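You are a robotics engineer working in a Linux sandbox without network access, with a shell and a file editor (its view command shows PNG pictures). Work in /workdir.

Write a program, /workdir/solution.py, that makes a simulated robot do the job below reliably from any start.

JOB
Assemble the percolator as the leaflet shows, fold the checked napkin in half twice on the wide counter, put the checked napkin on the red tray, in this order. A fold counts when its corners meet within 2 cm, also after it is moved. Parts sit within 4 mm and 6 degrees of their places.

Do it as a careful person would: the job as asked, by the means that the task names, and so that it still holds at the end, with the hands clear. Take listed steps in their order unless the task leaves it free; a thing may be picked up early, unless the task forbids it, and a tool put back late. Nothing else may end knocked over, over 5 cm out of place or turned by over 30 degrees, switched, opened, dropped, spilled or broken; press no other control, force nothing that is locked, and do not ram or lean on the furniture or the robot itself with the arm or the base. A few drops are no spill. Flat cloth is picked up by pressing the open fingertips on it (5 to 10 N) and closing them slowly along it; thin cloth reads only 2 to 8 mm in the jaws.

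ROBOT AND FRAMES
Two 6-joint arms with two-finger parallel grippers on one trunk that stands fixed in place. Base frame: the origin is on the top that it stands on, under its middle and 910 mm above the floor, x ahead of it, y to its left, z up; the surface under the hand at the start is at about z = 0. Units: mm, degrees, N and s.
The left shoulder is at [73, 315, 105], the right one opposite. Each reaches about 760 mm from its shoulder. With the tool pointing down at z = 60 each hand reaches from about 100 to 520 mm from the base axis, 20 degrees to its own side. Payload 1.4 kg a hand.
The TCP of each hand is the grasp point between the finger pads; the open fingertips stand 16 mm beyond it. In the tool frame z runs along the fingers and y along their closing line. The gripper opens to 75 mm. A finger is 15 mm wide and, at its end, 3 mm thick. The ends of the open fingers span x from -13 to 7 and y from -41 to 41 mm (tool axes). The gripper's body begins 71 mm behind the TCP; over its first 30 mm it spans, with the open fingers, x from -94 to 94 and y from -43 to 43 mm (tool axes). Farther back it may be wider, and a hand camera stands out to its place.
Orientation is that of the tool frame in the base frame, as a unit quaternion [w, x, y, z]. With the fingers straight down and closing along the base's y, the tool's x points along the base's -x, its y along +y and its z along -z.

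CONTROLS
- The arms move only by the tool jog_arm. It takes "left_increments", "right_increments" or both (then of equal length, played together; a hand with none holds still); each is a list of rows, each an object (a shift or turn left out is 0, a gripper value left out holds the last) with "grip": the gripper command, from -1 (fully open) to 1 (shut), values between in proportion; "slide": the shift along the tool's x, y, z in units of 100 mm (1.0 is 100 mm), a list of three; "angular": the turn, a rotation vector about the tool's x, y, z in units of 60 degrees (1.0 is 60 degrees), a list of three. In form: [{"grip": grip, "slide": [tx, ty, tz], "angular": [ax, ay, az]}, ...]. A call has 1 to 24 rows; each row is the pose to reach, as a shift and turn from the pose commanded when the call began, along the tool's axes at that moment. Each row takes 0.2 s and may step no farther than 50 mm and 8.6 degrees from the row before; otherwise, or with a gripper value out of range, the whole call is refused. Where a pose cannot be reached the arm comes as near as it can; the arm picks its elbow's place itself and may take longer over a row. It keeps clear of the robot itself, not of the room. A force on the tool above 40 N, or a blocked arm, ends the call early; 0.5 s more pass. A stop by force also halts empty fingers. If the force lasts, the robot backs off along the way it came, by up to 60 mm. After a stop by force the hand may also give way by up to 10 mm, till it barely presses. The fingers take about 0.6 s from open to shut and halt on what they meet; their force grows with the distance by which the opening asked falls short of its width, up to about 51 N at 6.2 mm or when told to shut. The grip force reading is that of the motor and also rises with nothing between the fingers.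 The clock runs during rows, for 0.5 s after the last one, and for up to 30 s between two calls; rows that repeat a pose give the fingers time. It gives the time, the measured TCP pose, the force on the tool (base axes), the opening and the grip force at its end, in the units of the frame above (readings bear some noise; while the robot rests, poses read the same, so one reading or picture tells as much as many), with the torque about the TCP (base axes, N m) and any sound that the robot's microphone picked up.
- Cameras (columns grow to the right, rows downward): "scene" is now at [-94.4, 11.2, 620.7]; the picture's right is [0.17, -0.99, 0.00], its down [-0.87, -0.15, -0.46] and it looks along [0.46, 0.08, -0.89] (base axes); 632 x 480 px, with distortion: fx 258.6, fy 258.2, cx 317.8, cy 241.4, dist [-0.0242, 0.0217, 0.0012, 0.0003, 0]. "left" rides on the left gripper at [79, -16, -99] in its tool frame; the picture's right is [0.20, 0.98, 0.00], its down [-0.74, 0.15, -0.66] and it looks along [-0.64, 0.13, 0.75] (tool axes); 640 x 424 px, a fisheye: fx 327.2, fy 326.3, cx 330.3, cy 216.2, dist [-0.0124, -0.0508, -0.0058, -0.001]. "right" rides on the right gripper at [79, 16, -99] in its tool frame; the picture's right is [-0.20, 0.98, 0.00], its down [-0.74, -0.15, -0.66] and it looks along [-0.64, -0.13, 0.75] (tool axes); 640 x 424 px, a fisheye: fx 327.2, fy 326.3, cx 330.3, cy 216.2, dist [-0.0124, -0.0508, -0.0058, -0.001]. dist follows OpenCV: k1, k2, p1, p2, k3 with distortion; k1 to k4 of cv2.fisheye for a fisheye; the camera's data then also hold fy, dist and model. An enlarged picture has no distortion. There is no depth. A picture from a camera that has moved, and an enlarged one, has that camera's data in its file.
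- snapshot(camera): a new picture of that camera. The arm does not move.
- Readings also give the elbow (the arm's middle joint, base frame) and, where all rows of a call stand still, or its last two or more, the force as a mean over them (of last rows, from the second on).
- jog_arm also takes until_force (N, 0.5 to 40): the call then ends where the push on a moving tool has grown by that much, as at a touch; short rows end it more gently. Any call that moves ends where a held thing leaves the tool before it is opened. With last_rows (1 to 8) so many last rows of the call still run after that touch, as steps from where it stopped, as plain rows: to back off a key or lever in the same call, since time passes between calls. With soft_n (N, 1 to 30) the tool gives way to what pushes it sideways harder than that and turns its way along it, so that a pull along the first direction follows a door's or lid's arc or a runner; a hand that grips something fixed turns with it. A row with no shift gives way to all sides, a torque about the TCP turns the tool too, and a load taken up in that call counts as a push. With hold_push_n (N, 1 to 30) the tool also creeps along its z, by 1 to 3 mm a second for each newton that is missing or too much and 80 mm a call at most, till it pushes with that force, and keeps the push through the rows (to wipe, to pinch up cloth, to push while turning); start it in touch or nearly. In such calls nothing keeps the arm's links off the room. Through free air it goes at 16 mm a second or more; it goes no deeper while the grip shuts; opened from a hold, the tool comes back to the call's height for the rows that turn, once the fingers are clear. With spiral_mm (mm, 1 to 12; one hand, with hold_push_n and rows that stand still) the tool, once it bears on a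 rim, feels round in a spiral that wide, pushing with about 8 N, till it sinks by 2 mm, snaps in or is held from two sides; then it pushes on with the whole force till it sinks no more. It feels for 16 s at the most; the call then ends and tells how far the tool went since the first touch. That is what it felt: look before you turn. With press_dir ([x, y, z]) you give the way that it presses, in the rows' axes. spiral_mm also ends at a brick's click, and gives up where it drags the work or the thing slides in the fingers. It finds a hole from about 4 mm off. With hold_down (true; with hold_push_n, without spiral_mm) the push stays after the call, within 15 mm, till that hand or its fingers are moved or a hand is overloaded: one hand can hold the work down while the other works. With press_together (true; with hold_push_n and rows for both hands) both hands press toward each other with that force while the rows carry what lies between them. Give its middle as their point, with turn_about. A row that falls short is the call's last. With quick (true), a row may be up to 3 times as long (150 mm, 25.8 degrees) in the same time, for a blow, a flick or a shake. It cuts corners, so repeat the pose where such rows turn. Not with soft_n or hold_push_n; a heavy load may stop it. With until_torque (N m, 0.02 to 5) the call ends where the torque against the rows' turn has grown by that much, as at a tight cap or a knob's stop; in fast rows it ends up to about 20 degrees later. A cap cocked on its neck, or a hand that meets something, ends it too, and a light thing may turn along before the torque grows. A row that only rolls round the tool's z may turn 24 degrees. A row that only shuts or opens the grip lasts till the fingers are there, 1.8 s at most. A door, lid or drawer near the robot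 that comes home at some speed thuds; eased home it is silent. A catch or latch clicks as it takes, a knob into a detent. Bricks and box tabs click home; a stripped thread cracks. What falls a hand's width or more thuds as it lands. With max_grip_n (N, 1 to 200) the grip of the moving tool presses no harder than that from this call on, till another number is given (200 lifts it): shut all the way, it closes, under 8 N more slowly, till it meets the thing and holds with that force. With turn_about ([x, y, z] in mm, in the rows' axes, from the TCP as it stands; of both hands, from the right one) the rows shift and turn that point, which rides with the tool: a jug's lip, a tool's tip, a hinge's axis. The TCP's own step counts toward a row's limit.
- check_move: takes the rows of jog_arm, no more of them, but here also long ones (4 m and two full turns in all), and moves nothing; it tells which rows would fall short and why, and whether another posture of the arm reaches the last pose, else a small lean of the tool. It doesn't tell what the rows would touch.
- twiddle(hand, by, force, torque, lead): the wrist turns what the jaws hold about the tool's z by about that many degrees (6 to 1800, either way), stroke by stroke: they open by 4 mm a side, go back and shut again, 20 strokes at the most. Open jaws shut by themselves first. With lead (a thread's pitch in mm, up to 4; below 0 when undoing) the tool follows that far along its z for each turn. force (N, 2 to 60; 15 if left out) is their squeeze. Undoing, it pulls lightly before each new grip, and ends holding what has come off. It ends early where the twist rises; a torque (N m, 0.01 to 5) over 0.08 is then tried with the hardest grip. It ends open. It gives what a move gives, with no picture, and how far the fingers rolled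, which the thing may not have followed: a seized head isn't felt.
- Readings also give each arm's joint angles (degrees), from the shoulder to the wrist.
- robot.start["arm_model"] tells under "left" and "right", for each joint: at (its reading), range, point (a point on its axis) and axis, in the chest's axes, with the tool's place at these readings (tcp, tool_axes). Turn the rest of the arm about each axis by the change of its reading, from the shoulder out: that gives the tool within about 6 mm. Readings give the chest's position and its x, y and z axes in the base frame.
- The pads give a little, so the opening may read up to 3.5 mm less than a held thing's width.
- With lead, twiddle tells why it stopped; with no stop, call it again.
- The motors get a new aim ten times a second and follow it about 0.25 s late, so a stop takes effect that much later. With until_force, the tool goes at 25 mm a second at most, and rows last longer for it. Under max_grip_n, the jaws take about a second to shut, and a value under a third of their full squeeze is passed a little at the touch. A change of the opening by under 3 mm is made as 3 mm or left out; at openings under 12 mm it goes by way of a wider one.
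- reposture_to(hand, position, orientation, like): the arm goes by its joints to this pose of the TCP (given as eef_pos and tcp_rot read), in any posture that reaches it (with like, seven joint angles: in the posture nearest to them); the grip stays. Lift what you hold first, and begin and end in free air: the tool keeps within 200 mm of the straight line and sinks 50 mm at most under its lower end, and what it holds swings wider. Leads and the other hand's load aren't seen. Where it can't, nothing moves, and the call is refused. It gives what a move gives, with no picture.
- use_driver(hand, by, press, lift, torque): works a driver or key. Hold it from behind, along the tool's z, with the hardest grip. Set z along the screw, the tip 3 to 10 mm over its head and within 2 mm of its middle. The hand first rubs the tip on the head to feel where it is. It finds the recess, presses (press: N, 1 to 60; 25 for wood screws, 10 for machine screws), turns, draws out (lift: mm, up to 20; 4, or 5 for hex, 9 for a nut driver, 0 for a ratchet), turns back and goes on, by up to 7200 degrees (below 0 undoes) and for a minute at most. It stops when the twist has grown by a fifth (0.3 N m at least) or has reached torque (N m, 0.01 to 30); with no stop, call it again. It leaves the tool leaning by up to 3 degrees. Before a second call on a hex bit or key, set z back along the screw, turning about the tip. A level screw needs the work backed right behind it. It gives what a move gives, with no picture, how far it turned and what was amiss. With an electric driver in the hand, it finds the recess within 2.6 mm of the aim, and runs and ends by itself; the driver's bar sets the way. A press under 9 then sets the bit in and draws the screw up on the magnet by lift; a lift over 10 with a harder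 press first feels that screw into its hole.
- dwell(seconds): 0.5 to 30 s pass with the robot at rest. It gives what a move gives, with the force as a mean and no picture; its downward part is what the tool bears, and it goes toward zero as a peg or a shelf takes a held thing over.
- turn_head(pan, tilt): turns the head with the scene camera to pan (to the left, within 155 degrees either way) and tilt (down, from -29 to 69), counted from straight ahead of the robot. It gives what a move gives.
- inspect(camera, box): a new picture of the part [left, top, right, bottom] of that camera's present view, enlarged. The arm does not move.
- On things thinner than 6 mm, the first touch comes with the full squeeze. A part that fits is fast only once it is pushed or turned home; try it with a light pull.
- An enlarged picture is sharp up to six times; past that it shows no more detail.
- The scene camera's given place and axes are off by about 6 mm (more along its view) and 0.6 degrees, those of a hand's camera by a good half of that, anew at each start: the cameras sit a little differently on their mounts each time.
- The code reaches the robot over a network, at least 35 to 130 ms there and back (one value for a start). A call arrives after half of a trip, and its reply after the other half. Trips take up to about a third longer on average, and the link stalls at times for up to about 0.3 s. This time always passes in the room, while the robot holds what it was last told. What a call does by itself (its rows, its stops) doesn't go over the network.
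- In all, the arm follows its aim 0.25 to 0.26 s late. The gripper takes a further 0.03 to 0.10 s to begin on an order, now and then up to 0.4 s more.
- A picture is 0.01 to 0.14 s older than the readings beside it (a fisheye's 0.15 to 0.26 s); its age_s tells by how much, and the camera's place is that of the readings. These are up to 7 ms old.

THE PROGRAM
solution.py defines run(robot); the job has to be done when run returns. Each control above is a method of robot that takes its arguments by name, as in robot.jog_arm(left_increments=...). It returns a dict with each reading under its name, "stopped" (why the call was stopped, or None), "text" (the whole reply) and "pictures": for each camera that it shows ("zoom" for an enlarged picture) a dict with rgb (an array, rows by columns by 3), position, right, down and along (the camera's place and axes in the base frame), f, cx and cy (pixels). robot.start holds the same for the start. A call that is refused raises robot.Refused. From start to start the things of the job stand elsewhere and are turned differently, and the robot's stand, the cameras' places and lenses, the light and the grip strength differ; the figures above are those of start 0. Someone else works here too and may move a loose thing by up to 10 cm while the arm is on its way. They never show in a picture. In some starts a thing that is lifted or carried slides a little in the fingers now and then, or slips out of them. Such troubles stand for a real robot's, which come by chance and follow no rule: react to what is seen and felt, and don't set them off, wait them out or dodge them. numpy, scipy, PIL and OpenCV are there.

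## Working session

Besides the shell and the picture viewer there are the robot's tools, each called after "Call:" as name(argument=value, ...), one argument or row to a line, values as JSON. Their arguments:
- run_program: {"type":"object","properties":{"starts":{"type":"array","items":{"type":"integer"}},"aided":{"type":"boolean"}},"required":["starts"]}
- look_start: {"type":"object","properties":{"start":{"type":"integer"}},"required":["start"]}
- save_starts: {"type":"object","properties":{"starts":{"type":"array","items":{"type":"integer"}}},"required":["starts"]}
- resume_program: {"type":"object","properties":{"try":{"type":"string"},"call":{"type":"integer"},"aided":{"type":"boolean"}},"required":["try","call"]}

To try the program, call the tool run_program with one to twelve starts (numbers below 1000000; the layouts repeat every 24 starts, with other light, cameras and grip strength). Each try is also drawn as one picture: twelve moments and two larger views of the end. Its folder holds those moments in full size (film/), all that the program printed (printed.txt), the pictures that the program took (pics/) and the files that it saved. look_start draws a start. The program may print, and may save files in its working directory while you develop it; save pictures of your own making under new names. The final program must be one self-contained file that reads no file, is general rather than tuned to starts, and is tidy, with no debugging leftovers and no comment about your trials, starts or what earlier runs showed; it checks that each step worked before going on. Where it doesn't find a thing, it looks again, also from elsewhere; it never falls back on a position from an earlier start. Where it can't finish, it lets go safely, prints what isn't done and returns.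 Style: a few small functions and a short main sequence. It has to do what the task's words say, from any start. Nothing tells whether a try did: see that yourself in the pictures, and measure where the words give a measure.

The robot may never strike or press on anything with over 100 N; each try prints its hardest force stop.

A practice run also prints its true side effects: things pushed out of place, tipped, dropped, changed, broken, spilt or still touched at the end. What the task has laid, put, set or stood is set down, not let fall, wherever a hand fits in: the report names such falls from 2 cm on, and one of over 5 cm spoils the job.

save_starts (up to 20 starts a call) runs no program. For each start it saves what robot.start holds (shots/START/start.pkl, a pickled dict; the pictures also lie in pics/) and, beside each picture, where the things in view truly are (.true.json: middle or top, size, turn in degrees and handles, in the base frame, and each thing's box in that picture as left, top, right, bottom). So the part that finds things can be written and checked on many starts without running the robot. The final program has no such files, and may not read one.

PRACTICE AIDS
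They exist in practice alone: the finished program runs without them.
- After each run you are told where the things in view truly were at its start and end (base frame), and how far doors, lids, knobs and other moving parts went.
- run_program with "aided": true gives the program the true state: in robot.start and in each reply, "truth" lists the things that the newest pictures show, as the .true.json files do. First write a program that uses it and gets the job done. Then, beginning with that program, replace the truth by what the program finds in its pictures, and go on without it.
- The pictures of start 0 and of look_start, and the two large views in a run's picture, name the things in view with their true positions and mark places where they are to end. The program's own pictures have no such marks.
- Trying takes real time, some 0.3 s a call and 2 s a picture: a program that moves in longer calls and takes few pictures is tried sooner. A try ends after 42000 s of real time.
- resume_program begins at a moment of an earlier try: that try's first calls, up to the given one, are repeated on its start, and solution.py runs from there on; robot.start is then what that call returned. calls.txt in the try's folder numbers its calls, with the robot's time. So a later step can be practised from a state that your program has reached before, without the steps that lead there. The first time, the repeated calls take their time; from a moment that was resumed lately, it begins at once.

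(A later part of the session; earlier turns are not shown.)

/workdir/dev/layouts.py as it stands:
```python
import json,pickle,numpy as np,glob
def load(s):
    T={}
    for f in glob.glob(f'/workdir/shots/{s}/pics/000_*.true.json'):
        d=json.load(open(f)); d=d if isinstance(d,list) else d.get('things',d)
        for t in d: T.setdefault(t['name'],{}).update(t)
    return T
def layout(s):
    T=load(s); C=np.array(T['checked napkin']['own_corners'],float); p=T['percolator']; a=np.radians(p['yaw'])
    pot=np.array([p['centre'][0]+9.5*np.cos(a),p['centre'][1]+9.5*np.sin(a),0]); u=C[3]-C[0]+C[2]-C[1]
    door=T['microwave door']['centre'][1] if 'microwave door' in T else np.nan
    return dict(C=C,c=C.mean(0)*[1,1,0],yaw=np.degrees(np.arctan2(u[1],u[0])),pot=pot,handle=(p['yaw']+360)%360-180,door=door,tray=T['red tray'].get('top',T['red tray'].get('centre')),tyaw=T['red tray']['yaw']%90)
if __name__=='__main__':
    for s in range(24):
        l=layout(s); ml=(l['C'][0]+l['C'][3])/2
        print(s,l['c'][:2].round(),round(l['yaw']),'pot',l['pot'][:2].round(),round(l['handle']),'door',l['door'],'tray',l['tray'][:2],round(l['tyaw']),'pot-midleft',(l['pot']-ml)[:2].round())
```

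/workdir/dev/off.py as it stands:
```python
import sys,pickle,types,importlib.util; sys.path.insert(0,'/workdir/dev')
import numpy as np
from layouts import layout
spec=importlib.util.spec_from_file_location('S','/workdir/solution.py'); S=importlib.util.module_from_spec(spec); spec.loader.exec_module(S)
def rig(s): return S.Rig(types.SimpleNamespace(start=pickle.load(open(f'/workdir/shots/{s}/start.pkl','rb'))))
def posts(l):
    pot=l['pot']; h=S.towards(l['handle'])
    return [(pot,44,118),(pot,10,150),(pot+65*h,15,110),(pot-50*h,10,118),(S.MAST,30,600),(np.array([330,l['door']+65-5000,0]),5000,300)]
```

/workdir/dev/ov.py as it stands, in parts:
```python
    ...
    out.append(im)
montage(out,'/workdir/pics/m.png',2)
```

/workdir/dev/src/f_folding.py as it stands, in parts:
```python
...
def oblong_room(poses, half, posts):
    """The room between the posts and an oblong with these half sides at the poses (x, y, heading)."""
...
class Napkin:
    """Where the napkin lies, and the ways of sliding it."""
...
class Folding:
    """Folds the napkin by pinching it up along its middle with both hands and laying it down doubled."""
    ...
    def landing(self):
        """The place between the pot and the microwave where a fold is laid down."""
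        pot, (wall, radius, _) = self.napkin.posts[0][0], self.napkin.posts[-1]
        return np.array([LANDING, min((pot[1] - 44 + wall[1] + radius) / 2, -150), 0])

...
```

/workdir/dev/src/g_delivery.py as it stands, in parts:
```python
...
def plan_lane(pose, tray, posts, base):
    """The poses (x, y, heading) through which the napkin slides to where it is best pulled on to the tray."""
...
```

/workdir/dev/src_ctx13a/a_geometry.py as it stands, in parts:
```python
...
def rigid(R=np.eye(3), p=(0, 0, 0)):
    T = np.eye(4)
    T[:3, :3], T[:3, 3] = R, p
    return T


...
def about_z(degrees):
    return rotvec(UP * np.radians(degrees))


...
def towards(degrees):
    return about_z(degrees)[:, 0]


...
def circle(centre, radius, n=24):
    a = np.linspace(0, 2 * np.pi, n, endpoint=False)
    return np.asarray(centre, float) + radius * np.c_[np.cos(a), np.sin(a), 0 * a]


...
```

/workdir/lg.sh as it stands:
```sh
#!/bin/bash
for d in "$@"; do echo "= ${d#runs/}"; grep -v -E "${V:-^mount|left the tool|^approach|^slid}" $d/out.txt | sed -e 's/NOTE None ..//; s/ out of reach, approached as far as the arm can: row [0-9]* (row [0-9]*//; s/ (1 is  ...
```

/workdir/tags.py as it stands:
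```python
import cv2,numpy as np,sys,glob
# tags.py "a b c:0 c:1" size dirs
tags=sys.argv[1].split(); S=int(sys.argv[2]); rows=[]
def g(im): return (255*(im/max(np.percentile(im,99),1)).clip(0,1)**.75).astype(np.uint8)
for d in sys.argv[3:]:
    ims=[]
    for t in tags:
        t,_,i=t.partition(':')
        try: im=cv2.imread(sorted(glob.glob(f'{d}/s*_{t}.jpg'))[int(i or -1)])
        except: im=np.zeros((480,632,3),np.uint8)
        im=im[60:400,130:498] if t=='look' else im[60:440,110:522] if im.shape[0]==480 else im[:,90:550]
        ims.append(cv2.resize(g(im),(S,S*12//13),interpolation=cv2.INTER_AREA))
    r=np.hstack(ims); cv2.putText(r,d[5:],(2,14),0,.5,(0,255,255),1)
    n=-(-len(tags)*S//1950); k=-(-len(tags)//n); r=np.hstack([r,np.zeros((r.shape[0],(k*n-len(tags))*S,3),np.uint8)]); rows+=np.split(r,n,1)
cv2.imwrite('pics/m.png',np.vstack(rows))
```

```bash
cd /workdir && cat > dev/t10.py <<'EOF'
from off import *
import time,cv2
R=rig(3); ims=[]
for s in range(24):
    l=layout(s); N=S.Napkin(R); N.posts=posts(l); P=N.barriers; tray=S.rigid(S.about_z(l['tyaw']),l['tray'])
    pose=np.array([350,S.Folding(N).landing()[1]+15,8]); t=time.time()
    path=S.plan_lane(pose,tray,P,R.left.base); e=path[-1] if len(path) else pose; way=S.towards(e[2]); d=(tray[:3,3]-e*S.FLAT)*S.FLAT
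    pull=np.array([e+way*(d@way)*f for f in np.linspace(0,1,10)])
    print(s,'pot',l['pot'][:2].round().astype(int),e.round().astype(int),len(path),'room',round(S.oblong_room(path,(90,90),P).min()),round(S.oblong_room(pull,(90,90),P).min()),'ahead',round(d@way),'aside',round(np.cross(way,d)[2]),round(time.time()-t),end=' | ' if s%2==0 else '\n')
    im=np.full((300,470,3),255,np.uint8); px=lambda p:(int((600-p[1])/2),int((600-p[0])/2))
    def sq(c,h,a,col): cv2.polylines(im,[np.array([px(c*S.FLAT+S.about_z(a)@np.array([x*h,y*h,0])) for x,y in((1,1),(1,-1),(-1,-1),(-1,1))])],True,col)
    sq(tray[:3,3],130,l['tyaw'],(0,0,255))
    for p in path[::-6]: sq(p,90,p[2],(0,160,200))
    for p in pull[[4,9]]: sq(p,90,p[2],(0,160,0))
    for p,r,_ in P+N.posts[2:3]:
        if r<999: cv2.circle(im,px(p),int(r/2),(200,0,0),-1)
    cv2.putText(im,str(s),(5,25),0,.8,(0,0,0),2); ims.append(cv2.resize(im,None,fx=.66,fy=.66,interpolation=cv2.INTER_AREA))
cv2.imwrite('/workdir/pics/m.png',np.vstack([np.hstack(ims[i:i+6]) for i in range(0,24,6)]))
EOF
cd dev && python3 t10.py
```

```text
0 pot [356 109] [170 110  60] 31 room 18 27 ahead 285 aside 6 0 | 1 pot [280  50] [440  30  96] 28 room 23 23 ahead 287 aside 87 0
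2 pot [422  62] [240  40  72] 29 room 25 33 ahead 265 aside 6 0 | 3 pot [435 113] [280 150  78] 34 room 23 25 ahead 269 aside -3 0
4 pot [401 135] [220 120  66] 33 room 24 26 ahead 289 aside -7 0 | 5 pot [377  96] [220 150  66] 35 room 24 31 ahead 272 aside -3 0
6 pot [405 118] [230 140  66] 33 room 22 35 ahead 294 aside 3 0 | 7 pot [317 105] [160 140  54] 34 room 3 13 ahead 261 aside -39 0
8 pot [324  39] [150  90  48] 35 room 6 20 ahead 258 aside 18 0 | 9 pot [403 114] [220  90  72] 28 room 25 32 ahead 277 aside 5 0
10 pot [364 203] [190 130  78] 30 room 23 21 ahead 310 aside -5 0 | 11 pot [413  78] [250 150  72] 36 room 26 44 ahead 256 aside -1 0
12 pot [430  47] [250  40  78] 32 room 26 40 ahead 262 aside 3 0 | 13 pot [329  91] [140 100  54] 32 room 12 20 ahead 311 aside -1 0
14 pot [437  21] [250  70  42] 36 room 26 27 ahead 277 aside 2 0 | 15 pot [422  76] [260 110  84] 32 room 25 30 ahead 272 aside -4 0
16 pot [410  34] [220   0  66] 28 room 27 25 ahead 290 aside -9 0 | 17 pot [345 129] [150 100  60] 29 room 17 20 ahead 300 aside -54 0
18 pot [448  67] [270  30  84] 27 room 25 39 ahead 270 aside 1 0 | 19 pot [379 105] [170  90  54] 29 room 29 26 ahead 310 aside -6 0
20 pot [380 114] [180 130  48] 32 room 29 26 ahead 303 aside -7 0 | 21 pot [334  58] [150  90  48] 36 room 9 20 ahead 279 aside -8 0
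22 pot [393 100] [210 110  66] 31 room 26 37 ahead 280 aside 2 0 | 23 pot [341  80] [180 120  60] 34 room 13 25 ahead 267 aside -7 0
```

View /workdir/pics/m.png

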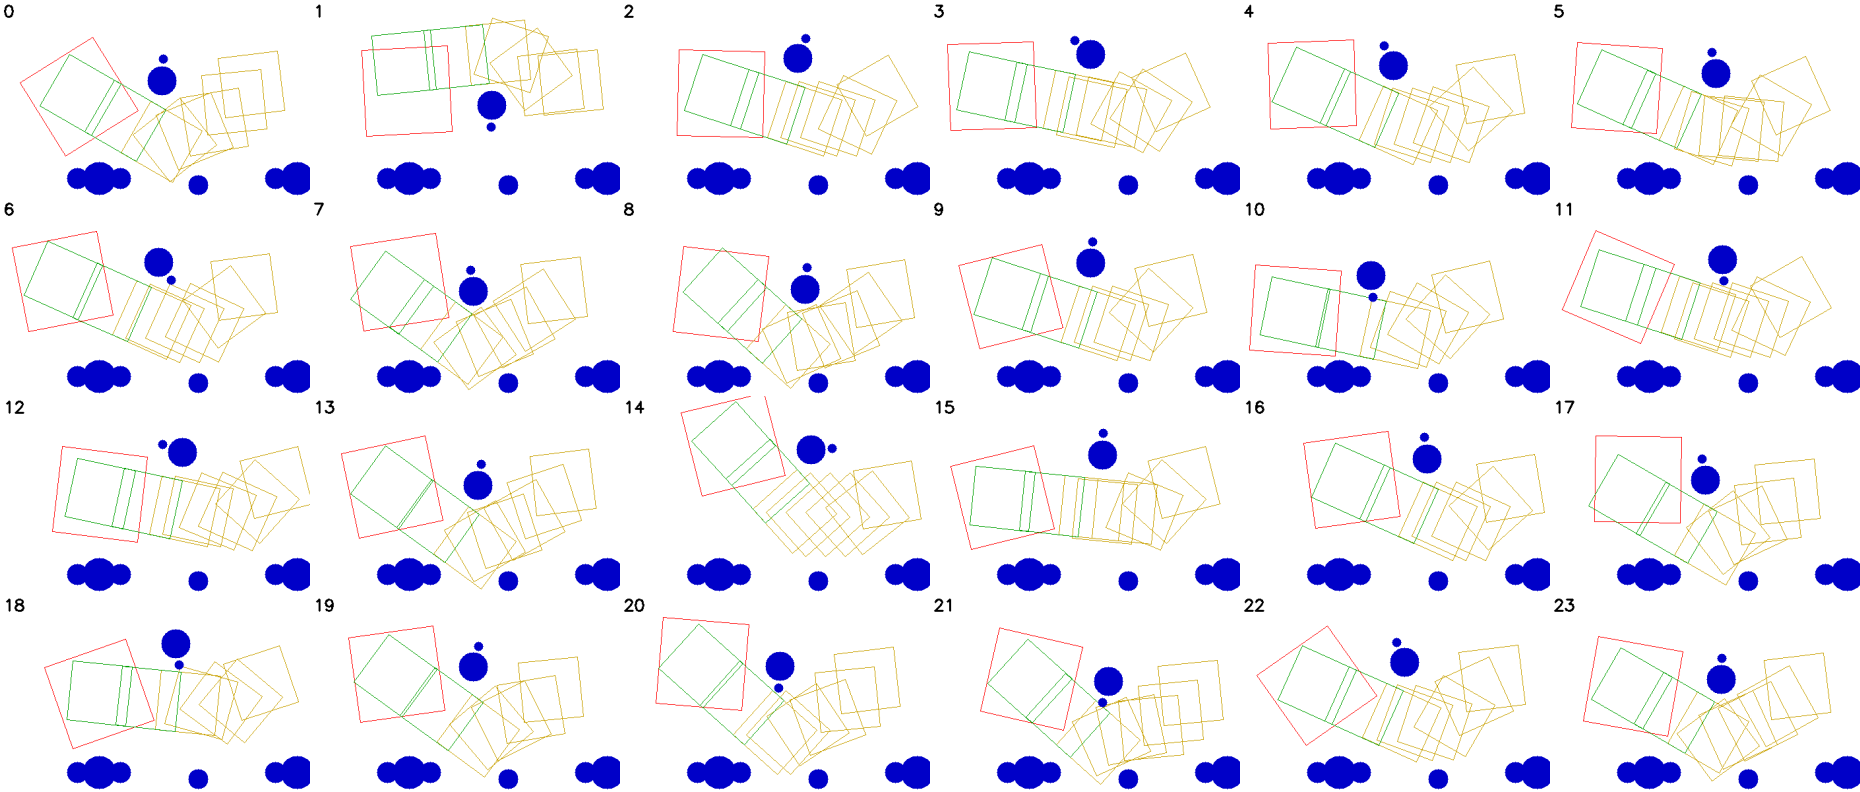

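Call:
run_program(
  starts=[1,2,7,14,113,23],
  aided=true,
)

```text
start 1: the program ran to its end; ended at 506 s after 379 calls; force stops 0; side effects: none; picture: runs/103_start1/film.png
truly, at the start (base frame, mm): percolator middle [271.0, 50.0, 58.0], turned -2.0 degrees; pump stem middle [380.0, 369.0, 56.0], turned 3.0 degrees; coil spring middle [319.0, 310.0, 12.0], turned 3.0 degrees; coffee strainer middle [254.0, 368.0, 22.0], turned 3.0 degrees; spreader disc middle [261.0, 237.0, 10.0], turned 3.0 degrees; percolator lid middle [385.0, 251.0, 24.0], turned 3.0 degrees; checked napkin middle [390.0, -229.0, 0.0], its own corners [[187.0, -82.0, 1.0], [245.0, -421.0, 1.0], [583.0, -370.0, 1.0], [525.0, -31.0, 1.0]], 100% lying open; wide counter top [400.0, 20.0, 0.0], turned -90.0 degrees; red tray top [324.0, 306.0, 4.0], turned 3.0 degrees; red tray middle [324.0, 306.0, 6.0], turned 3.0 degrees; microwave door middle [481.0, -543.0, 144.0], turned to 0.0 degrees (shut 0.0, open 100.0); microwave time dial middle [236.0, -518.0, 149.0], turned to 0.0 degrees (shut 0.0, open 330.0); microwave stop button middle [258.0, -527.0, 47.0], slid to -0.0 (shut 0.0, open 2.0); microwave start button middle [214.0, -527.0, 47.0], slid to -0.0 (shut 0.0, open 2.0); percolator leaflet middle [699.0, 154.0, 133.0], turned -96.0 degrees; splint basket middle [630.0, 630.0, 43.0], turned -180.0 degrees
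truly, at the end (base frame, mm): percolator middle [271.0, 50.0, 58.0], turned -2.0 degrees; pump stem middle [375.0, 399.0, 56.0], turned -6.0 degrees; coffee strainer middle [222.0, 389.0, 22.0], turned 31.0 degrees; spreader disc middle [229.0, 262.0, 10.0], turned 13.0 degrees; percolator lid middle [293.0, 388.0, 24.0], turned -2.0 degrees; checked napkin middle [312.0, 302.0, 12.0], its own corners [[400.0, 238.0, 7.0], [392.0, 235.0, 5.0], [391.0, 235.0, 5.0], [388.0, 228.0, 17.0]], 25% lying open; red tray top [323.0, 306.0, 4.0], turned 3.0 degrees; microwave time dial middle [236.0, -518.0, 149.0], turned to 0.0 degrees (shut 0.0, open 330.0); red tray middle [323.0, 306.0, 6.0], turned 3.0 degrees; microwave door middle [481.0, -543.0, 144.0], turned to 0.0 degrees (shut 0.0, open 100.0); microwave stop button middle [258.0, -527.0, 47.0], slid to -0.0 (shut 0.0, open 2.0); microwave start button middle [214.0, -527.0, 47.0], slid to -0.0 (shut 0.0, open 2.0)
truly, parts that move: microwave door turns from 0 (shut) to 100 (open) degrees: 0 at the start, 0 to 0 on the way, 0 at the end; microwave time dial turns from 0 (shut) to 330 (open) degrees: 0 at the start, 0 to 0 on the way, 0 at the end; microwave stop button slides from 0 (shut) to 2 (open) mm: -0 at the start, -0 to -0 on the way, -0 at the end; microwave start button slides from 0 (shut) to 2 (open) mm: -0 at the start, -0 to -0 on the way, -0 at the end; microwave turntable turns from 0 (shut) to 90 (open) degrees: 0 at the start, 0 to 0 on the way, 0 at the end; toaster cancel button slides from 0 (shut) to 2 (open) mm: -0 at the start, -0 to -0 on the way, -0 at the end; toaster browning dial turns from 0 (shut) to 250 (open) degrees: 100 at the start, 100 to 100 on the way, 100 at the end;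 toaster lever slides from 0 (shut) to 76 (open) mm: -0 at the start, -0 to -0 on the way, -0 at the end

start 2: the program ran to its end; ended at 510 s after 404 calls; force stops 0; side effects: none; picture: runs/103_start2/film.png
truly, at the start (base frame, mm): percolator middle [431.0, 58.0, 58.0], turned 157.0 degrees; pump stem middle [255.0, 235.0, 56.0], turned 179.0 degrees; coil spring middle [320.0, 289.0, 12.0], turned 179.0 degrees; coffee strainer middle [381.0, 226.0, 22.0], turned 179.0 degrees; spreader disc middle [383.0, 358.0, 10.0], turned 179.0 degrees; percolator lid middle [259.0, 353.0, 24.0], turned 179.0 degrees; checked napkin middle [412.0, -269.0, 0.0], its own corners [[240.0, -87.0, 1.0], [234.0, -430.0, 1.0], [575.0, -442.0, 1.0], [582.0, -100.0, 1.0]], 100% lying open; wide counter top [400.0, 20.0, 0.0], turned -90.0 degrees; red tray top [316.0, 294.0, 4.0], turned 179.0 degrees; red tray middle [316.0, 294.0, 6.0], turned 179.0 degrees; microwave door middle [481.0, -543.0, 144.0], turned to 0.0 degrees (shut 0.0, open 100.0); microwave time dial middle [236.0, -518.0, 149.0], turned to 0.0 degrees (shut 0.0, open 330.0); microwave stop button middle [258.0, -527.0, 47.0], slid to -0.0 (shut 0.0, open 2.0); microwave start button middle [214.0, -527.0, 47.0], slid to -0.0 (shut 0.0, open 2.0); percolator leaflet middle [741.0, 104.0, 133.0], turned -89.0 degrees; splint basket middle [630.0, 630.0, 43.0], turned -180.0 degrees
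truly, at the end (base frame, mm): percolator middle [431.0, 58.0, 58.0], turned 157.0 degrees; pump stem middle [303.0, 337.0, 56.0], turned -91.0 degrees; coffee strainer middle [397.0, 223.0, 22.0], turned 171.0 degrees; spreader disc middle [383.0, 358.0, 10.0], turned 179.0 degrees; percolator lid middle [241.0, 379.0, 24.0], turned -176.0 degrees; checked napkin middle [303.0, 281.0, 15.0], its own corners [[367.0, 207.0, 15.0], [368.0, 227.0, 5.0], [368.0, 221.0, 6.0], [369.0, 189.0, 8.0]], 23% lying open; wide counter top [400.0, 20.0, 0.0], turned -90.0 degrees; red tray top [316.0, 294.0, 4.0], turned 179.0 degrees; microwave time dial middle [236.0, -518.0, 149.0], turned to 0.0 degrees (shut 0.0, open 330.0); microwave door middle [481.0, -543.0, 144.0], turned to 0.0 degrees (shut 0.0, open 100.0); red tray middle [316.0, 294.0, 6.0], turned 179.0 degrees; microwave stop button middle [258.0, -527.0, 47.0], slid to -0.0 (shut 0.0, open 2.0); microwave start button middle [214.0, -527.0, 47.0], slid to -0.0 (shut 0.0, open 2.0)
truly, parts that move: microwave door turns from 0 (shut) to 100 (open) degrees: 0 at the start, 0 to 0 on the way, 0 at the end; microwave time dial turns from 0 (shut) to 330 (open) degrees: 0 at the start, 0 to 0 on the way, 0 at the end; microwave stop button slides from 0 (shut) to 2 (open) mm: -0 at the start, -0 to -0 on the way, -0 at the end; microwave start button slides from 0 (shut) to 2 (open) mm: -0 at the start, -0 to -0 on the way, -0 at the end; microwave turntable turns from 0 (shut) to 90 (open) degrees: 0 at the start, 0 to 0 on the way, 0 at the end; toaster cancel button slides from 0 (shut) to 2 (open) mm: -0 at the start, -0 to -0 on the way, -0 at the end; toaster browning dial turns from 0 (shut) to 250 (open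) degrees: 100 at the start, 100 to 100 on the way, 100 at the end

start 7: the program ran to its end; ended at 553 s after 434 calls; force stops 0; side effects: none; picture: runs/103_start7/film.png
truly, at the start (base frame, mm): percolator middle [326.0, 106.0, 58.0], turned -173.0 degrees; pump stem middle [414.0, 278.0, 56.0], turned -81.0 degrees; coil spring middle [348.0, 333.0, 12.0], turned -81.0 degrees; coffee strainer middle [400.0, 404.0, 22.0], turned -81.0 degrees; spreader disc middle [270.0, 384.0, 10.0], turned -81.0 degrees; percolator lid middle [297.0, 262.0, 24.0], turned -81.0 degrees; checked napkin middle [375.0, -177.0, 0.0], its own corners [[173.0, -30.0, 1.0], [229.0, -368.0, 1.0], [568.0, -318.0, 1.0], [511.0, 20.0, 1.0]], 100% lying open; wide counter top [400.0, 70.0, 0.0], turned -90.0 degrees; red tray top [345.0, 328.0, 4.0], turned -81.0 degrees; red tray middle [345.0, 328.0, 6.0], turned -81.0 degrees; microwave door middle [481.0, -493.0, 144.0], turned to 0.0 degrees (shut 0.0, open 100.0); microwave time dial middle [236.0, -468.0, 149.0], turned to 0.0 degrees (shut 0.0, open 330.0); microwave stop button middle [258.0, -477.0, 47.0], slid to -0.0 (shut 0.0, open 2.0); percolator leaflet middle [659.0, 262.0, 133.0], turned -88.0 degrees; microwave start button middle [214.0, -477.0, 47.0], slid to -0.0 (shut 0.0, open 2.0); microwave turntable middle [472.0, -663.0, 49.0], turned to 0.0 degrees (shut 0.0, open 90.0)
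truly, at the end (base frame, mm): percolator middle [326.0, 106.0, 58.0], turned -173.0 degrees; pump stem middle [447.0, 254.0, 56.0], turned -90.0 degrees; coil spring middle [360.0, 357.0, 12.0], turned -69.0 degrees; coffee strainer middle [407.0, 415.0, 22.0], turned -79.0 degrees; spreader disc middle [270.0, 384.0, 10.0], turned -81.0 degrees; percolator lid middle [409.0, 318.0, 24.0], turned -118.0 degrees; checked napkin middle [327.0, 317.0, 15.0], its own corners [[345.0, 230.0, 8.0], [341.0, 211.0, 5.0], [334.0, 209.0, 6.0], [348.0, 253.0, 21.0]], 22% lying open; wide counter top [400.0, 70.0, 0.0], turned -90.0 degrees; red tray top [345.0, 328.0, 4.0], turned -81.0 degrees; microwave time dial middle [236.0, -468.0, 149.0], turned to 0.0 degrees (shut 0.0, open 330.0); microwave door middle [481.0, -493.0, 144.0], turned to 0.0 degrees (shut 0.0, open 100.0); microwave stop button middle [258.0, -477.0, 47.0], slid to -0.0 (shut 0.0, open 2.0); microwave start button middle [214.0, -477.0, 47.0], slid to -0.0 (shut 0.0, open 2.0); red tray middle [345.0, 328.0, 6.0], turned -81.0 degrees; glass dish middle [425.0, -678.0, 296.0], turned 180.0 degrees
truly, parts that move: microwave door turns from 0 (shut) to 100 (open) degrees: 0 at the start, 0 to 0 on the way, 0 at the end; microwave time dial turns from 0 (shut) to 330 (open) degrees: 0 at the start, 0 to 0 on the way, 0 at the end; microwave stop button slides from 0 (shut) to 2 (open) mm: -0 at the start, -0 to -0 on the way, -0 at the end; microwave start button slides from 0 (shut) to 2 (open) mm: -0 at the start, -0 to -0 on the way, -0 at the end; microwave turntable turns from 0 (shut) to 90 (open) degrees: 0 at the start, 0 to 0 on the way, 0 at the end; toaster cancel button slides from 0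 (shut) to 2 (open) mm: -0 at the start, -0 to -0 on the way, -0 at the end; toaster browning dial turns from 0 (shut) to 250 (open) degrees: 100 at the start, 100 to 100 on the way, 100 at the end

start 14: the program ran to its end; ended at 572 s after 426 calls; force stops 0; side effects: none; picture: runs/103_start14/film.png
truly, at the start (base frame, mm): percolator middle [438.0, 12.0, 58.0], turned 94.0 degrees; pump stem middle [498.0, 330.0, 56.0], turned 14.0 degrees; coil spring middle [449.0, 260.0, 12.0], turned 14.0 degrees; coffee strainer middle [374.0, 305.0, 22.0], turned 14.0 degrees; spreader disc middle [406.0, 177.0, 10.0], turned 14.0 degrees; percolator lid middle [524.0, 215.0, 24.0], turned 14.0 degrees; checked napkin middle [421.0, -301.0, 0.0], its own corners [[258.0, -111.0, 1.0], [235.0, -453.0, 1.0], [575.0, -483.0, 1.0], [599.0, -141.0, 1.0]], 100% lying open; wide counter top [400.0, -30.0, 0.0], turned -90.0 degrees; red tray top [454.0, 257.0, 4.0], turned 14.0 degrees; red tray middle [454.0, 257.0, 6.0], turned 14.0 degrees; microwave door middle [481.0, -593.0, 144.0], turned to 0.0 degrees (shut 0.0, open 100.0); microwave time dial middle [236.0, -568.0, 149.0], turned to 0.0 degrees (shut 0.0, open 330.0); microwave stop button middle [258.0, -577.0, 47.0], slid to -0.0 (shut 0.0, open 2.0); microwave start button middle [214.0, -577.0, 47.0], slid to -0.0 (shut 0.0, open 2.0); splint basket middle [630.0, 580.0, 43.0], turned -180.0 degrees; percolator leaflet middle [737.0, -13.0, 133.0], turned -90.0 degrees
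truly, at the end (base frame, mm): percolator middle [438.0, 12.0, 58.0], turned 94.0 degrees; pump stem middle [498.0, 330.0, 56.0], turned 14.0 degrees; coffee strainer middle [368.0, 313.0, 22.0], turned 15.0 degrees; spreader disc middle [408.0, 169.0, 10.0], turned 8.0 degrees; percolator lid middle [529.0, 215.0, 24.0], turned 12.0 degrees; checked napkin middle [444.0, 244.0, 13.0], its own corners [[508.0, 170.0, 17.0], [498.0, 147.0, 5.0], [495.0, 144.0, 9.0], [484.0, 146.0, 14.0]], 25% lying open; wide counter top [400.0, -30.0, 0.0], turned -90.0 degrees; red tray top [454.0, 257.0, 4.0], turned 14.0 degrees; microwave time dial middle [236.0, -568.0, 149.0], turned to 0.0 degrees (shut 0.0, open 330.0); red tray middle [454.0, 257.0, 6.0], turned 14.0 degrees; microwave door middle [481.0, -593.0, 144.0], turned to 0.0 degrees (shut 0.0, open 100.0); microwave stop button middle [258.0, -577.0, 47.0], slid to -0.0 (shut 0.0, open 2.0); microwave start button middle [214.0, -577.0, 47.0], slid to -0.0 (shut 0.0, open 2.0)
truly, parts that move: microwave door turns from 0 (shut) to 100 (open) degrees: 0 at the start, 0 to 0 on the way, 0 at the end; microwave time dial turns from 0 (shut) to 330 (open) degrees: 0 at the start, 0 to 0 on the way, 0 at the end; microwave stop button slides from 0 (shut) to 2 (open) mm: -0 at the start, -0 to -0 on the way, -0 at the end; microwave start button slides from 0 (shut) to 2 (open) mm: -0 at the start, -0 to -0 on the way, -0 at the end; microwave turntable turns from 0 (shut) to 90 (open) degrees: 0 at the start, 0 to 0 on the way, 0 at the end; toaster cancel button slides from 0 (shut) to 2 (open) mm: -0 at the start, -0 to -0 on the way, -0 at the end; toaster browning dial turns from 0 (shut) to 250 (open) degrees: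 100 at the start, 100 to 100 on the way, 100 at the end; back bar stool seat turns from -90 (shut) to 90 (open) degrees: 0 at the start, 0 to 0 on the way, 0 at the end

start 113: the program ran to its end; ended at 495 s after 389 calls; force stops 0; side effects: none; picture: runs/103_start113/film.png
truly, at the start (base frame, mm): percolator middle [354.0, 130.0, 58.0], turned -171.0 degrees; pump stem middle [406.0, 272.0, 56.0], turned -91.0 degrees; coil spring middle [351.0, 337.0, 12.0], turned -91.0 degrees; coffee strainer middle [414.0, 398.0, 22.0], turned -91.0 degrees; spreader disc middle [282.0, 400.0, 10.0], turned -91.0 degrees; percolator lid middle [288.0, 276.0, 24.0], turned -91.0 degrees; checked napkin middle [415.0, -180.0, 0.0], its own corners [[209.0, -39.0, 1.0], [275.0, -375.0, 1.0], [612.0, -316.0, 1.0], [545.0, 21.0, 1.0]], 100% lying open; wide counter top [400.0, 70.0, 0.0], turned -90.0 degrees; red tray top [347.0, 333.0, 4.0], turned -91.0 degrees; red tray middle [347.0, 333.0, 6.0], turned -91.0 degrees; microwave door middle [481.0, -493.0, 144.0], turned to 0.0 degrees (shut 0.0, open 100.0); microwave time dial middle [236.0, -468.0, 149.0], turned to 0.0 degrees (shut 0.0, open 330.0); microwave stop button middle [258.0, -477.0, 47.0], slid to -0.0 (shut 0.0, open 2.0); microwave start button middle [214.0, -477.0, 47.0], slid to -0.0 (shut 0.0, open 2.0); percolator leaflet middle [708.0, 161.0, 133.0], turned -84.0 degrees; microwave turntable middle [472.0, -663.0, 49.0], turned to 0.0 degrees (shut 0.0, open 90.0)
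truly, at the end (base frame, mm): percolator middle [354.0, 130.0, 58.0], turned -171.0 degrees; pump stem middle [440.0, 271.0, 56.0], turned -103.0 degrees; coil spring middle [464.0, 400.0, 12.0], turned -118.0 degrees; coffee strainer middle [468.0, 453.0, 22.0], turned -78.0 degrees; spreader disc middle [302.0, 425.0, 10.0], turned -92.0 degrees; percolator lid middle [414.0, 406.0, 24.0], turned -85.0 degrees; checked napkin middle [327.0, 312.0, 8.0], its own corners [[407.0, 238.0, 12.0], [385.0, 232.0, 5.0], [380.0, 232.0, 6.0], [373.0, 233.0, 7.0]], 25% lying open; wide counter top [400.0, 70.0, 0.0], turned -90.0 degrees; red tray top [368.0, 358.0, 4.0], turned -92.0 degrees; microwave time dial middle [236.0, -468.0, 149.0], turned to 0.0 degrees (shut 0.0, open 330.0); microwave door middle [481.0, -493.0, 144.0], turned to 0.0 degrees (shut 0.0, open 100.0); microwave stop button middle [258.0, -477.0, 47.0], slid to -0.0 (shut 0.0, open 2.0); microwave start button middle [214.0, -477.0, 47.0], slid to -0.0 (shut 0.0, open 2.0); red tray middle [368.0, 358.0, 6.0], turned -92.0 degrees; glass dish middle [425.0, -678.0, 296.0], turned 180.0 degrees
truly, parts that move: microwave door turns from 0 (shut) to 100 (open) degrees: 0 at the start, 0 to 0 on the way, 0 at the end; microwave time dial turns from 0 (shut) to 330 (open) degrees: 0 at the start, 0 to 0 on the way, 0 at the end; microwave stop button slides from 0 (shut) to 2 (open) mm: -0 at the start, -0 to -0 on the way, -0 at the end; microwave start button slides from 0 (shut) to 2 (open) mm: -0 at the start, -0 to -0 on the way, -0 at the end; microwave turntable turns from 0 (shut) to 90 (open) degrees: 0 at the start, 0 to 0 on the way, 0 at the end; toaster cancel button slides from 0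 (shut) to 2 (open) mm: -0 at the start, -0 to -0 on the way, -0 at the end; toaster browning dial turns from 0 (shut) to 250 (open) degrees: 100 at the start, 100 to 100 on the way, 100 at the end

start 23: the program ran to its end; ended at 552 s after 423 calls; force stops 0; side effects: none; picture: runs/103_start23/film.png
truly, at the start (base frame, mm): percolator middle [350.0, 80.0, 58.0], turned 179.0 degrees; pump stem middle [251.0, 299.0, 56.0], turned 170.0 degrees; coil spring middle [323.0, 344.0, 12.0], turned 170.0 degrees; coffee strainer middle [374.0, 272.0, 22.0], turned 170.0 degrees; spreader disc middle [396.0, 403.0, 10.0], turned 170.0 degrees; percolator lid middle [272.0, 415.0, 24.0], turned 170.0 degrees; checked napkin middle [400.0, -146.0, 0.0], its own corners [[220.0, 28.0, 1.0], [229.0, -316.0, 1.0], [571.0, -312.0, 1.0], [562.0, 31.0, 1.0]], 100% lying open; wide counter top [400.0, 70.0, 0.0], turned -90.0 degrees; red tray top [320.0, 348.0, 4.0], turned 170.0 degrees; red tray middle [320.0, 348.0, 6.0], turned 170.0 degrees; microwave door middle [481.0, -493.0, 144.0], turned to 0.0 degrees (shut 0.0, open 100.0); microwave time dial middle [236.0, -468.0, 149.0], turned to 0.0 degrees (shut 0.0, open 330.0); microwave stop button middle [258.0, -477.0, 47.0], slid to -0.0 (shut 0.0, open 2.0); microwave start button middle [214.0, -477.0, 47.0], slid to -0.0 (shut 0.0, open 2.0); percolator leaflet middle [717.0, 97.0, 133.0], turned -101.0 degrees; microwave turntable middle [472.0, -663.0, 49.0], turned to 0.0 degrees (shut 0.0, open 90.0)
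truly, at the end (base frame, mm): percolator middle [350.0, 80.0, 58.0], turned 179.0 degrees; pump stem middle [278.0, 341.0, 56.0], turned 179.0 degrees; coffee strainer middle [383.0, 278.0, 22.0], turned 159.0 degrees; spreader disc middle [396.0, 403.0, 10.0], turned 170.0 degrees; percolator lid middle [272.0, 415.0, 24.0], turned 170.0 degrees; checked napkin middle [314.0, 319.0, 21.0], its own corners [[363.0, 214.0, 5.0], [317.0, 239.0, 5.0], [319.0, 255.0, 6.0], [337.0, 218.0, 5.0]], 20% lying open; wide counter top [400.0, 70.0, 0.0], turned -90.0 degrees; red tray top [320.0, 348.0, 4.0], turned 170.0 degrees; red tray middle [320.0, 348.0, 6.0], turned 170.0 degrees; microwave time dial middle [236.0, -468.0, 149.0], turned to 0.0 degrees (shut 0.0, open 330.0); microwave door middle [481.0, -493.0, 144.0], turned to 0.0 degrees (shut 0.0, open 100.0); microwave stop button middle [258.0, -477.0, 47.0], slid to -0.0 (shut 0.0, open 2.0); microwave start button middle [214.0, -477.0, 47.0], slid to -0.0 (shut 0.0, open 2.0); glass dish middle [425.0, -678.0, 296.0], turned 180.0 degrees; percolator leaflet middle [717.0, 97.0, 133.0], turned -101.0 degrees
truly, parts that move: microwave door turns from 0 (shut) to 100 (open) degrees: 0 at the start, 0 to 0 on the way, 0 at the end; microwave time dial turns from 0 (shut) to 330 (open) degrees: 0 at the start, 0 to 0 on the way, 0 at the end; microwave stop button slides from 0 (shut) to 2 (open) mm: -0 at the start, -0 to -0 on the way, -0 at the end; microwave start button slides from 0 (shut) to 2 (open) mm: -0 at the start, -0 to -0 on the way, -0 at the end; microwave turntable turns from 0 (shut) to 90 (open) degrees: 0 at the start, 0 to 0 on the way, 0 at the end; toaster cancel button slides from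 0 (shut) to 2 (open) mm: -0 at the start, -0 to -0 on the way, -0 at the end; toaster browning dial turns from 0 (shut) to 250 (open) degrees: 100 at the start, 100 to 100 on the way, 100 at the end
```

```bash
cd /workdir && V='^mount|left the tool|^approach|^touch|^lane|^slid' ./lg.sh runs/103* | tr -d '.' | sed 's/\[ /[/'
```

```text
= 103_start1
look [387 -235] 8 [340 339] gaps z 3 # 13
arrange [387 -235 8] -17 [ 395 -230 0] 21
look [394 -232] 5 [337 334] gaps z 5 # 32
arrange [394 -232 5] 0 [ 395 -230 0] 21
look [397 -233] 4 [337 333] gaps z 5 # 48
arrange [397 -233 4] 6 [ 395 -230 0] 21
stances [10 -1 0] [-10 -1 0] 583
level [23 -20 0 -10 -12 0] [22 23 0 17 0]
pinch 200 200
look [351 -249] 5 [161 342] gaps 8 9 [[-3,-9],[-1,-8]] z 17 # 83
arrange [351 -249 95] -30 [ 295 -210 0] 21
look [294 -207] 3 [340 164] gaps 10 8 [[-8,2],[-9,-3]] z 18 # 136
arrange [294 -207 3] 20 [ 295 -210 0] 21
scrape [6, -3, 11, -4, 28] 160 19 [[-13,-39,51],[-4,2,16]]
scrape [7, -2, 6, -3, 19] 200 50 [[-6,2,6],[-1,3,13]]
scrape [5, -4, 3, -5, 22] 200 45
held [[39,23,28],[39,22,19],[336,-8,0],[345,-7,0]] [34 37 21] # 205
lay 9 [1 -1] [-0 2]
lay 9 [0 -0] [-1 0]
down [[182,1,22],[176,0,15],[171,-16,0],[180,-17,1]] [174 8 15] # 219
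look [351 -214] 8 [164 165] gaps 16 7 10 9 18 12 [[-6,-2],[10,0],[1,0],[-4,1]] z 37 # 223
look [349 -212] 10 [162 168] gaps 16 7 10 9 18 12 [[-6,-2],[10,0],[1,0],[-4,1]] z 37 # 225
cal r [3 -1 3 -1 0 -0] 039 098
look [411 -76] -39 [166 164] gaps 15 7 11 9 22 16 [[0,-4],[0,11],[-2,2],[2,-8]] z 37 # 257
look [422 46] 4 [176 156] gaps 15 8 10 8 21 15 [[1,-5],[0,10],[-2,2],[1,-8]] z 37 # 307
look [438 37] 5 [175 158] gaps 15 8 11 8 22 16 [[1,-5],[-1,11],[-2,3],[2,-9]] z 36 # 326
rolled 1010
look [358 288] 29 [167 161] gaps 9 10 20 1 15 14 [[8,3],[-1,2],[-1,1],[-6,-6]] z 44 # 347
tidy -185
look [332 301] 3 [160 168] gaps 9 10 19 1 14 14 [[7,4],[-1,1],[-2,1],[-5,-6]] z 44 # 378
tidy -3173
= 103_start113
look [414 -177] 11 [350 350] gaps z 3 # 13
arrange [414 -177 11] 8 [ 395 -200 15] 20
look [398 -198] 15 [346 348] gaps z 4 # 48
arrange [398 -198 15] 20 [ 395 -200 15] 20
stances [0 -1 0] [-15 -1 0] 2104
level [15 -20 0 0] [16 0 11 9 0]
pinch 210 180
left hand: joint 4 at its end; short by 140 mm and 10 degrees)']
look [345 -171] 2 [171 350] gaps 10 7 [[-3,-6],[-3,-10]] z 17 # 81
arrange [345 -171 92] -142 [ 295 -160 0] 22
look [285 -156] 8 [342 173] gaps 10 7 [[-6,4],[-10,2]] z 17 # 122
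arrange [285 -156 8] 18 [ 295 -160 0] 22
scrape [7, -3, 4, -5, 23] 100 24 [[-2,-28,59],[3,1,11]]
scrape [4, -3, 8, -4, 23] 210 45 [[0,-1,17],[4,1,-8]]
scrape [5, -2, 3, -5, 31] 180 48
held [[41,35,18],[46,19,37],[340,-3,0],[347,0,1]] [39 38 22] # 195
lay 11 [2 9] [3 -1]
lay 11 [1 6] [1 -2]
down [[189,42,10],[199,22,22],[190,14,-1],[195,17,1]] [187 41 19] # 209
look [315 -167] 7 [174 173] gaps 16 8 9 7 22 15 [[-3,3],[10,-4],[4,-1],[-11,2]] z 23 # 213
look [314 -166] 7 [173 170] gaps 16 8 9 7 22 15 [[-3,3],[10,-4],[4,-1],[-11,2]] z 23 # 215
look [219 -85] 16 [170 172] gaps 16 9 9 7 23 16 [[-3,2],[11,-4],[4,-1],[-11,3]] z 23 # 247
look [172 91] -44 [168 171] gaps 16 9 8 6 22 16 [[-2,-4],[4,10],[1,5],[-3,-11]] z 23 # 296
look [152 101] -32 [164 171] gaps 15 8 9 7 22 16 [[-2,-3],[4,10],[1,4],[-3,-11]] z 22 # 329
rolled 770
look [369 378] -32 [169 191] gaps 19 24 30 5 11 6 [[9,15],[1,-1],[-3,-4],[-7,-9]] z 48 # 348
tidy 2200
cal l [-5 11 1 0 -0 1] 047 099
look [347 338] -3 [180 166] gaps 24 28 35 5 12 7 [[20,5],[-1,-2],[-6,-2],[-13,-1]] z 35 # 388
tidy -2600
= 103_start14
look [422 -303] -4 [346 336] gaps z 3 # 13
arrange [422 -303 -4] -32 [ 395 -260 15] 18
look [395 -269] 3 [341 339] gaps z 4 # 61
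arrange [395 -269 3] -17 [ 395 -260 15] 18
look [396 -264] 5 [342 340] gaps z 4 # 91
arrange [396 -264 5] -5 [ 395 -260 15] 18
look [398 -262] 8 [343 337] gaps z 4 # 113
arrange [398 -262 8] 4 [ 395 -260 15] 18
stances [10 -1 0] [0 -1 0] 1070
left hand: the arm can't take that pose from this posture; short by 50 mm and 00 degrees)"]
level [13 18 -23 -20 0 -9 -13 0] [-10 23 0 16 0]
pinch 200 200
look [346 -288] 3 [166 343] gaps 9 10 [[-7,-7],[-5,-8]] z 17 # 150
arrange [346 -288 93] -140 [ 295 -260 8] 17
look [296 -256] 14 [336 170] gaps 11 10 [[-8,7],[-11,3]] z 20 # 180
arrange [296 -256 14] -5 [ 295 -260 8] 17
look [298 -257] 12 [336 170] gaps 10 10 [[-8,7],[-10,2]] z 20 # 198
arrange [298 -257 12] 1 [ 295 -260 8] 17
scrape [7, -2, 11, -3, 26] 160 52 [[-7,2,13],[-2,2,10]]
scrape [4, -4, 3, -7, 32] 160 44
held [[26,20,23],[29,14,22],[343,-7,0],[351,0,0]] [27 25 21] # 248
lay 16 [1 3] [0 -2]
lay 17 [0 -1] [-0 -1]
down [[191,15,12],[192,8,13],[193,-10,0],[202,-4,1]] [191 16 14] # 262
look [347 -241] 5 [172 169] gaps 19 10 6 10 23 14 [[-4,4],[10,-8],[1,-4],[-7,8]] z 26 # 266
look [347 -241] 5 [170 170] gaps 19 10 6 10 23 14 [[-4,4],[10,-8],[1,-4],[-7,8]] z 26 # 268
look [259 -105] 30 [168 169] gaps 20 12 6 9 24 15 [[-5,4],[10,-8],[2,-4],[-7,8]] z 26 # 314
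look [243 67] -41 [170 168] gaps 20 12 6 9 24 16 [[-4,-5],[8,10],[5,2],[-9,-7]] z 26 # 367
rolled 1120
look [456 226] -31 [160 158] gaps 6 7 13 5 18 14 [[2,3],[6,2],[3,-2],[-10,-2]] z 42 # 386
tidy -242
cal l [9 -0 -2 0 -1 0] 046 100
look [472 242] -17 [149 175] gaps 28 30 34 6 17 12 [[6,21],[3,-4],[1,-8],[-10,-9]] z 35 # 425
tidy -1284
= 103_start2
look [414 -266] -2 [343 340] gaps z 3 # 13
arrange [414 -266 -2] -32 [ 395 -245 15] 19
look [394 -249] 5 [338 337] gaps z 4 # 48
arrange [394 -249 5] -9 [ 395 -245 15] 19
look [397 -246] 9 [340 335] gaps z 5 # 63
arrange [397 -246 9] 5 [ 395 -245 15] 19
stances [10 -1 0] [-15 -1 0] 1658
level [0 -12 -13 -8 0] [13 0 20 0]
pinch 230 200
look [355 -234] 4 [160 344] gaps 10 8 [[0,-8],[2,-9]] z 17 # 96
arrange [355 -234 94] -37 [ 295 -220 0] 22
look [290 -217] 1 [346 162] gaps 10 8 [[-8,0],[-9,-4]] z 18 # 142
arrange [290 -217 1] 21 [ 295 -220 0] 22
scrape [6, -2, 11, -4, 27] 160 20 [[-2,-36,53],[6,4,3]]
scrape [8, -2, 6, -3, 20] 200 39 [[7,3,7],[15,4,-10]]
scrape [1, -6, 4, -6, 18] 200 37
held [[42,24,25],[47,10,35],[336,-2,0],[344,-1,1]] [35 34 21] # 211
lay 4 [5 0] [-17 -5]
lay 12 [4 2] [-7 -2]
down [[191,11,14],[198,-2,25],[188,-8,-1],[196,-9,0]] [184 14 16] # 225
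look [310 -263] 13 [182 166] gaps 35 28 14 8 45 38 [[-12,7],[22,-2],[14,-3],[-24,-2]] z 27 # 229
look [311 -263] 13 [181 165] gaps 35 28 14 8 45 38 [[-12,6],[22,-1],[14,-3],[-24,-2]] z 27 # 231
cal r [1 -1 -3 -1 -0 0] 059 098
look [237 -114] -35 [167 178] gaps 38 30 13 8 47 39 [[-7,-13],[3,23],[4,15],[0,-24]] z 27 # 293
look [238 51] -16 [168 180] gaps 38 31 14 8 48 40 [[-7,-13],[3,23],[4,15],[0,-25]] z 27 # 346
rolled 1090
look [329 275] -23 [133 176] gaps 21 14 20 7 40 33 [[1,-4],[-1,17],[0,10],[0,-23]] z 56 # 365
tidy -800
cal l [8 0 3 -0 -0 1] 049 100
look [325 281] -3 [144 180] gaps 22 17 19 6 38 32 [[-1,-4],[-1,16],[0,10],[2,-22]] z 57 # 403
tidy -2600
= 103_start23
look [403 -138] 0 [342 342] gaps z 2 # 13
arrange [403 -138 0] -9 [ 415 -170 -15] 19
look [416 -171] -8 [344 335] gaps z 4 # 49
arrange [416 -171 -8] 5 [ 415 -170 -15] 19
look [416 -169] -7 [342 339] gaps z 3 # 66
arrange [416 -169 -7] 3 [ 415 -170 -15] 19
look [417 -170] -8 [342 339] gaps z 3 # 87
arrange [417 -170 -8] 4 [ 415 -170 -15] 19
stances [35 -1 0] [-10 -1 0] 662
level [-26 -21 -13 -13 0 -10 -9 -8 0] [-10 0 12 15 -13 -14 14 12 -10 0]
pinch 190 230
look [352 -199] 1 [167 339] gaps 28 13 [[-12,6],[-28,6]] z 17 # 130
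arrange [352 -199 91] -28 [ 295 -200 0] 21
look [297 -200] 2 [338 171] gaps 27 14 [[6,13],[2,27]] z 16 # 192
arrange [297 -200 2] 20 [ 295 -200 0] 21
scrape [7, -2, 8, -3, 28] 000 20 [[-2,-39,52],[-21,-42,54]]
scrape [8, -2, 6, -4, 23] 150 38 [[21,0,5],[3,0,0]]
scrape [5, -3, 3, -5, 21] 190 47
held [[32,23,22],[29,35,35],[345,0,0],[340,11,1]] [26 48 22] # 262
lay 7 [6 -3] [-11 -8]
lay 13 [-0 -2] [0 1]
down [[187,-2,21],[194,14,25],[201,-7,0],[195,3,1]] [183 13 13] # 276
look [339 -218] 25 [137 191] gaps 42 48 31 12 12 21 [[9,-29],[-6,11],[2,19],[-5,-1]] z 31 # 280
look [336 -225] 31 [146 181] gaps 42 48 31 12 12 21 [[7,-30],[-5,11],[4,19],[-5,0]] z 31 # 282
cal r [2 -3 -1 0 -0 0] 049 099
look [217 -110] 35 [174 166] gaps 38 47 31 11 16 27 [[-3,-28],[3,9],[11,17],[-11,2]] z 27 # 325
look [173 64] 25 [177 167] gaps 40 50 30 12 20 32 [[-6,-28],[5,10],[14,18],[-13,1]] z 20 # 368
look [179 132] -39 [167 178] gaps 41 51 30 11 21 32 [[29,-6],[-10,6],[-18,14],[0,-13]] z 20 # 401
rolled 1030
look [350 325] -27 [152 179] gaps 52 60 26 16 29 41 [[34,-2],[-19,-1],[-24,14],[9,-11]] z 68 # 420
tidy -682
cal l [4 -2 3 -0 -1 -0] 015 100
FAILED the napkin is not where it was seen
= 103_start7
look [387 -161] 9 [336 338] gaps z 3 # 13
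arrange [387 -161 9] -20 [ 375 -170 30] 19
look [380 -178] 13 [331 336] gaps z 3 # 52
arrange [380 -178 13] -16 [ 375 -170 30] 19
look [382 -178] 15 [337 332] gaps z 4 # 77
arrange [382 -178 15] -14 [ 375 -170 30] 19
look [382 -178] 18 [337 333] gaps z 4 # 98
arrange [382 -178 18] -11 [ 375 -170 30] 19
look [380 -177] 20 [338 331] gaps z 4 # 117
arrange [380 -177 20] -7 [ 375 -170 30] 19
stances [-5 -1 0] [-10 -1 0] 1603
level [9 17 -13 -15 0 0] [0 18 -10 0]
pinch 190 190
left hand: joint 4 at its end; short by 130 mm and 10 degrees)']
look [348 -177] 3 [165 335] gaps 8 6 [[-2,-6],[-6,-5]] z 17 # 151
arrange [348 -177 93] -20 [ 295 -160 0] 22
look [293 -154] 15 [329 164] gaps 9 6 [[-6,3],[-7,5]] z 17 # 193
arrange [293 -154 15] -15 [ 295 -160 0] 22
look [297 -161] 4 [330 163] gaps 9 6 [[-6,2],[-8,5]] z 17 # 217
arrange [297 -161 4] 15 [ 295 -160 0] 22
scrape [6, -2, 10, -4, 30] 170 51 [[19,1,11],[25,2,6]]
scrape [6, -2, 3, -5, 40] 000 17
scrape [6, -3, 4, -4, 28] 150 29
held [[26,20,27],[28,13,29],[336,1,0],[342,3,1]] [26 26 22] # 289
lay 11 [10 3] [-21 -15]
lay 23 [1 -3] [-3 -5]
down [[183,9,21],[181,1,23],[179,-13,0],[186,-12,1]] [178 9 16] # 303
look [320 -146] 14 [144 165] gaps 33 31 17 6 40 40 [[-3,15],[1,-17],[-5,-16],[7,18]] z 35 # 307
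look [320 -146] 14 [145 163] gaps 33 31 17 6 40 40 [[-3,15],[1,-17],[-5,-16],[7,18]] z 35 # 309
cal r [0 -3 -3 -1 -1 -2] 035 098
look [250 -81] 14 [143 163] gaps 32 29 14 6 36 35 [[-4,14],[1,-17],[-5,-14],[7,17]] z 36 # 337
cal l [4 1 -3 1 0 0] 058 099
look [177 69] 29 [141 164] gaps 31 28 13 7 34 34 [[-3,14],[2,-16],[-5,-14],[7,16]] z 35 # 376
look [151 118] -34 [161 137] gaps 31 27 13 7 35 33 [[-14,-3],[16,1],[13,-5],[-16,8]] z 35 # 412
rolled 610
look [359 323] 38 [157 161] gaps 20 24 27 7 45 49 [[5,1],[-10,-11],[-17,-8],[22,18]] z 57 # 433
tidy -1439
```

```bash
cd /workdir; grep -h "^slid" runs/103_start{7,14,23}/out.txt | head -20 | tr '\n' ' '; python3 tags.py "b:0 c:0 c:-2 c:-1 g:0 g:1 z" 250 runs/103_start{1,113,14,2,7}
```

```text
slid [-9. -8. 21.] 21 slid [ 0. 8. 17.] 11 slid [-3. 9. 15.] 7 slid [-3. 8. 13.] 5 slid [-52. 14. -92.] 19 slid [ 2. -5. -15.] 10 slid [-70. 67. -2.] 8 slid [-76. 143. 8.] 11 slid [-27. 51. 25.] 16 slid [-24. 45. 19.] 29 slid [ 3. 10. 12.] 16 slid [ 1. 5. 10.] 9 slid [-48. 27. -86.] 8 slid [ 1. -3. -6.] 5 slid [-89. 140. 25.] 19 slid [ -7. 165. 12.] 22 slid [ 0. 20. 43.] 22 slid [ 14. -34. -15.] 18 slid [-0. -2. -7.] 4 slid [ 0. -1. -8.] 8 
```

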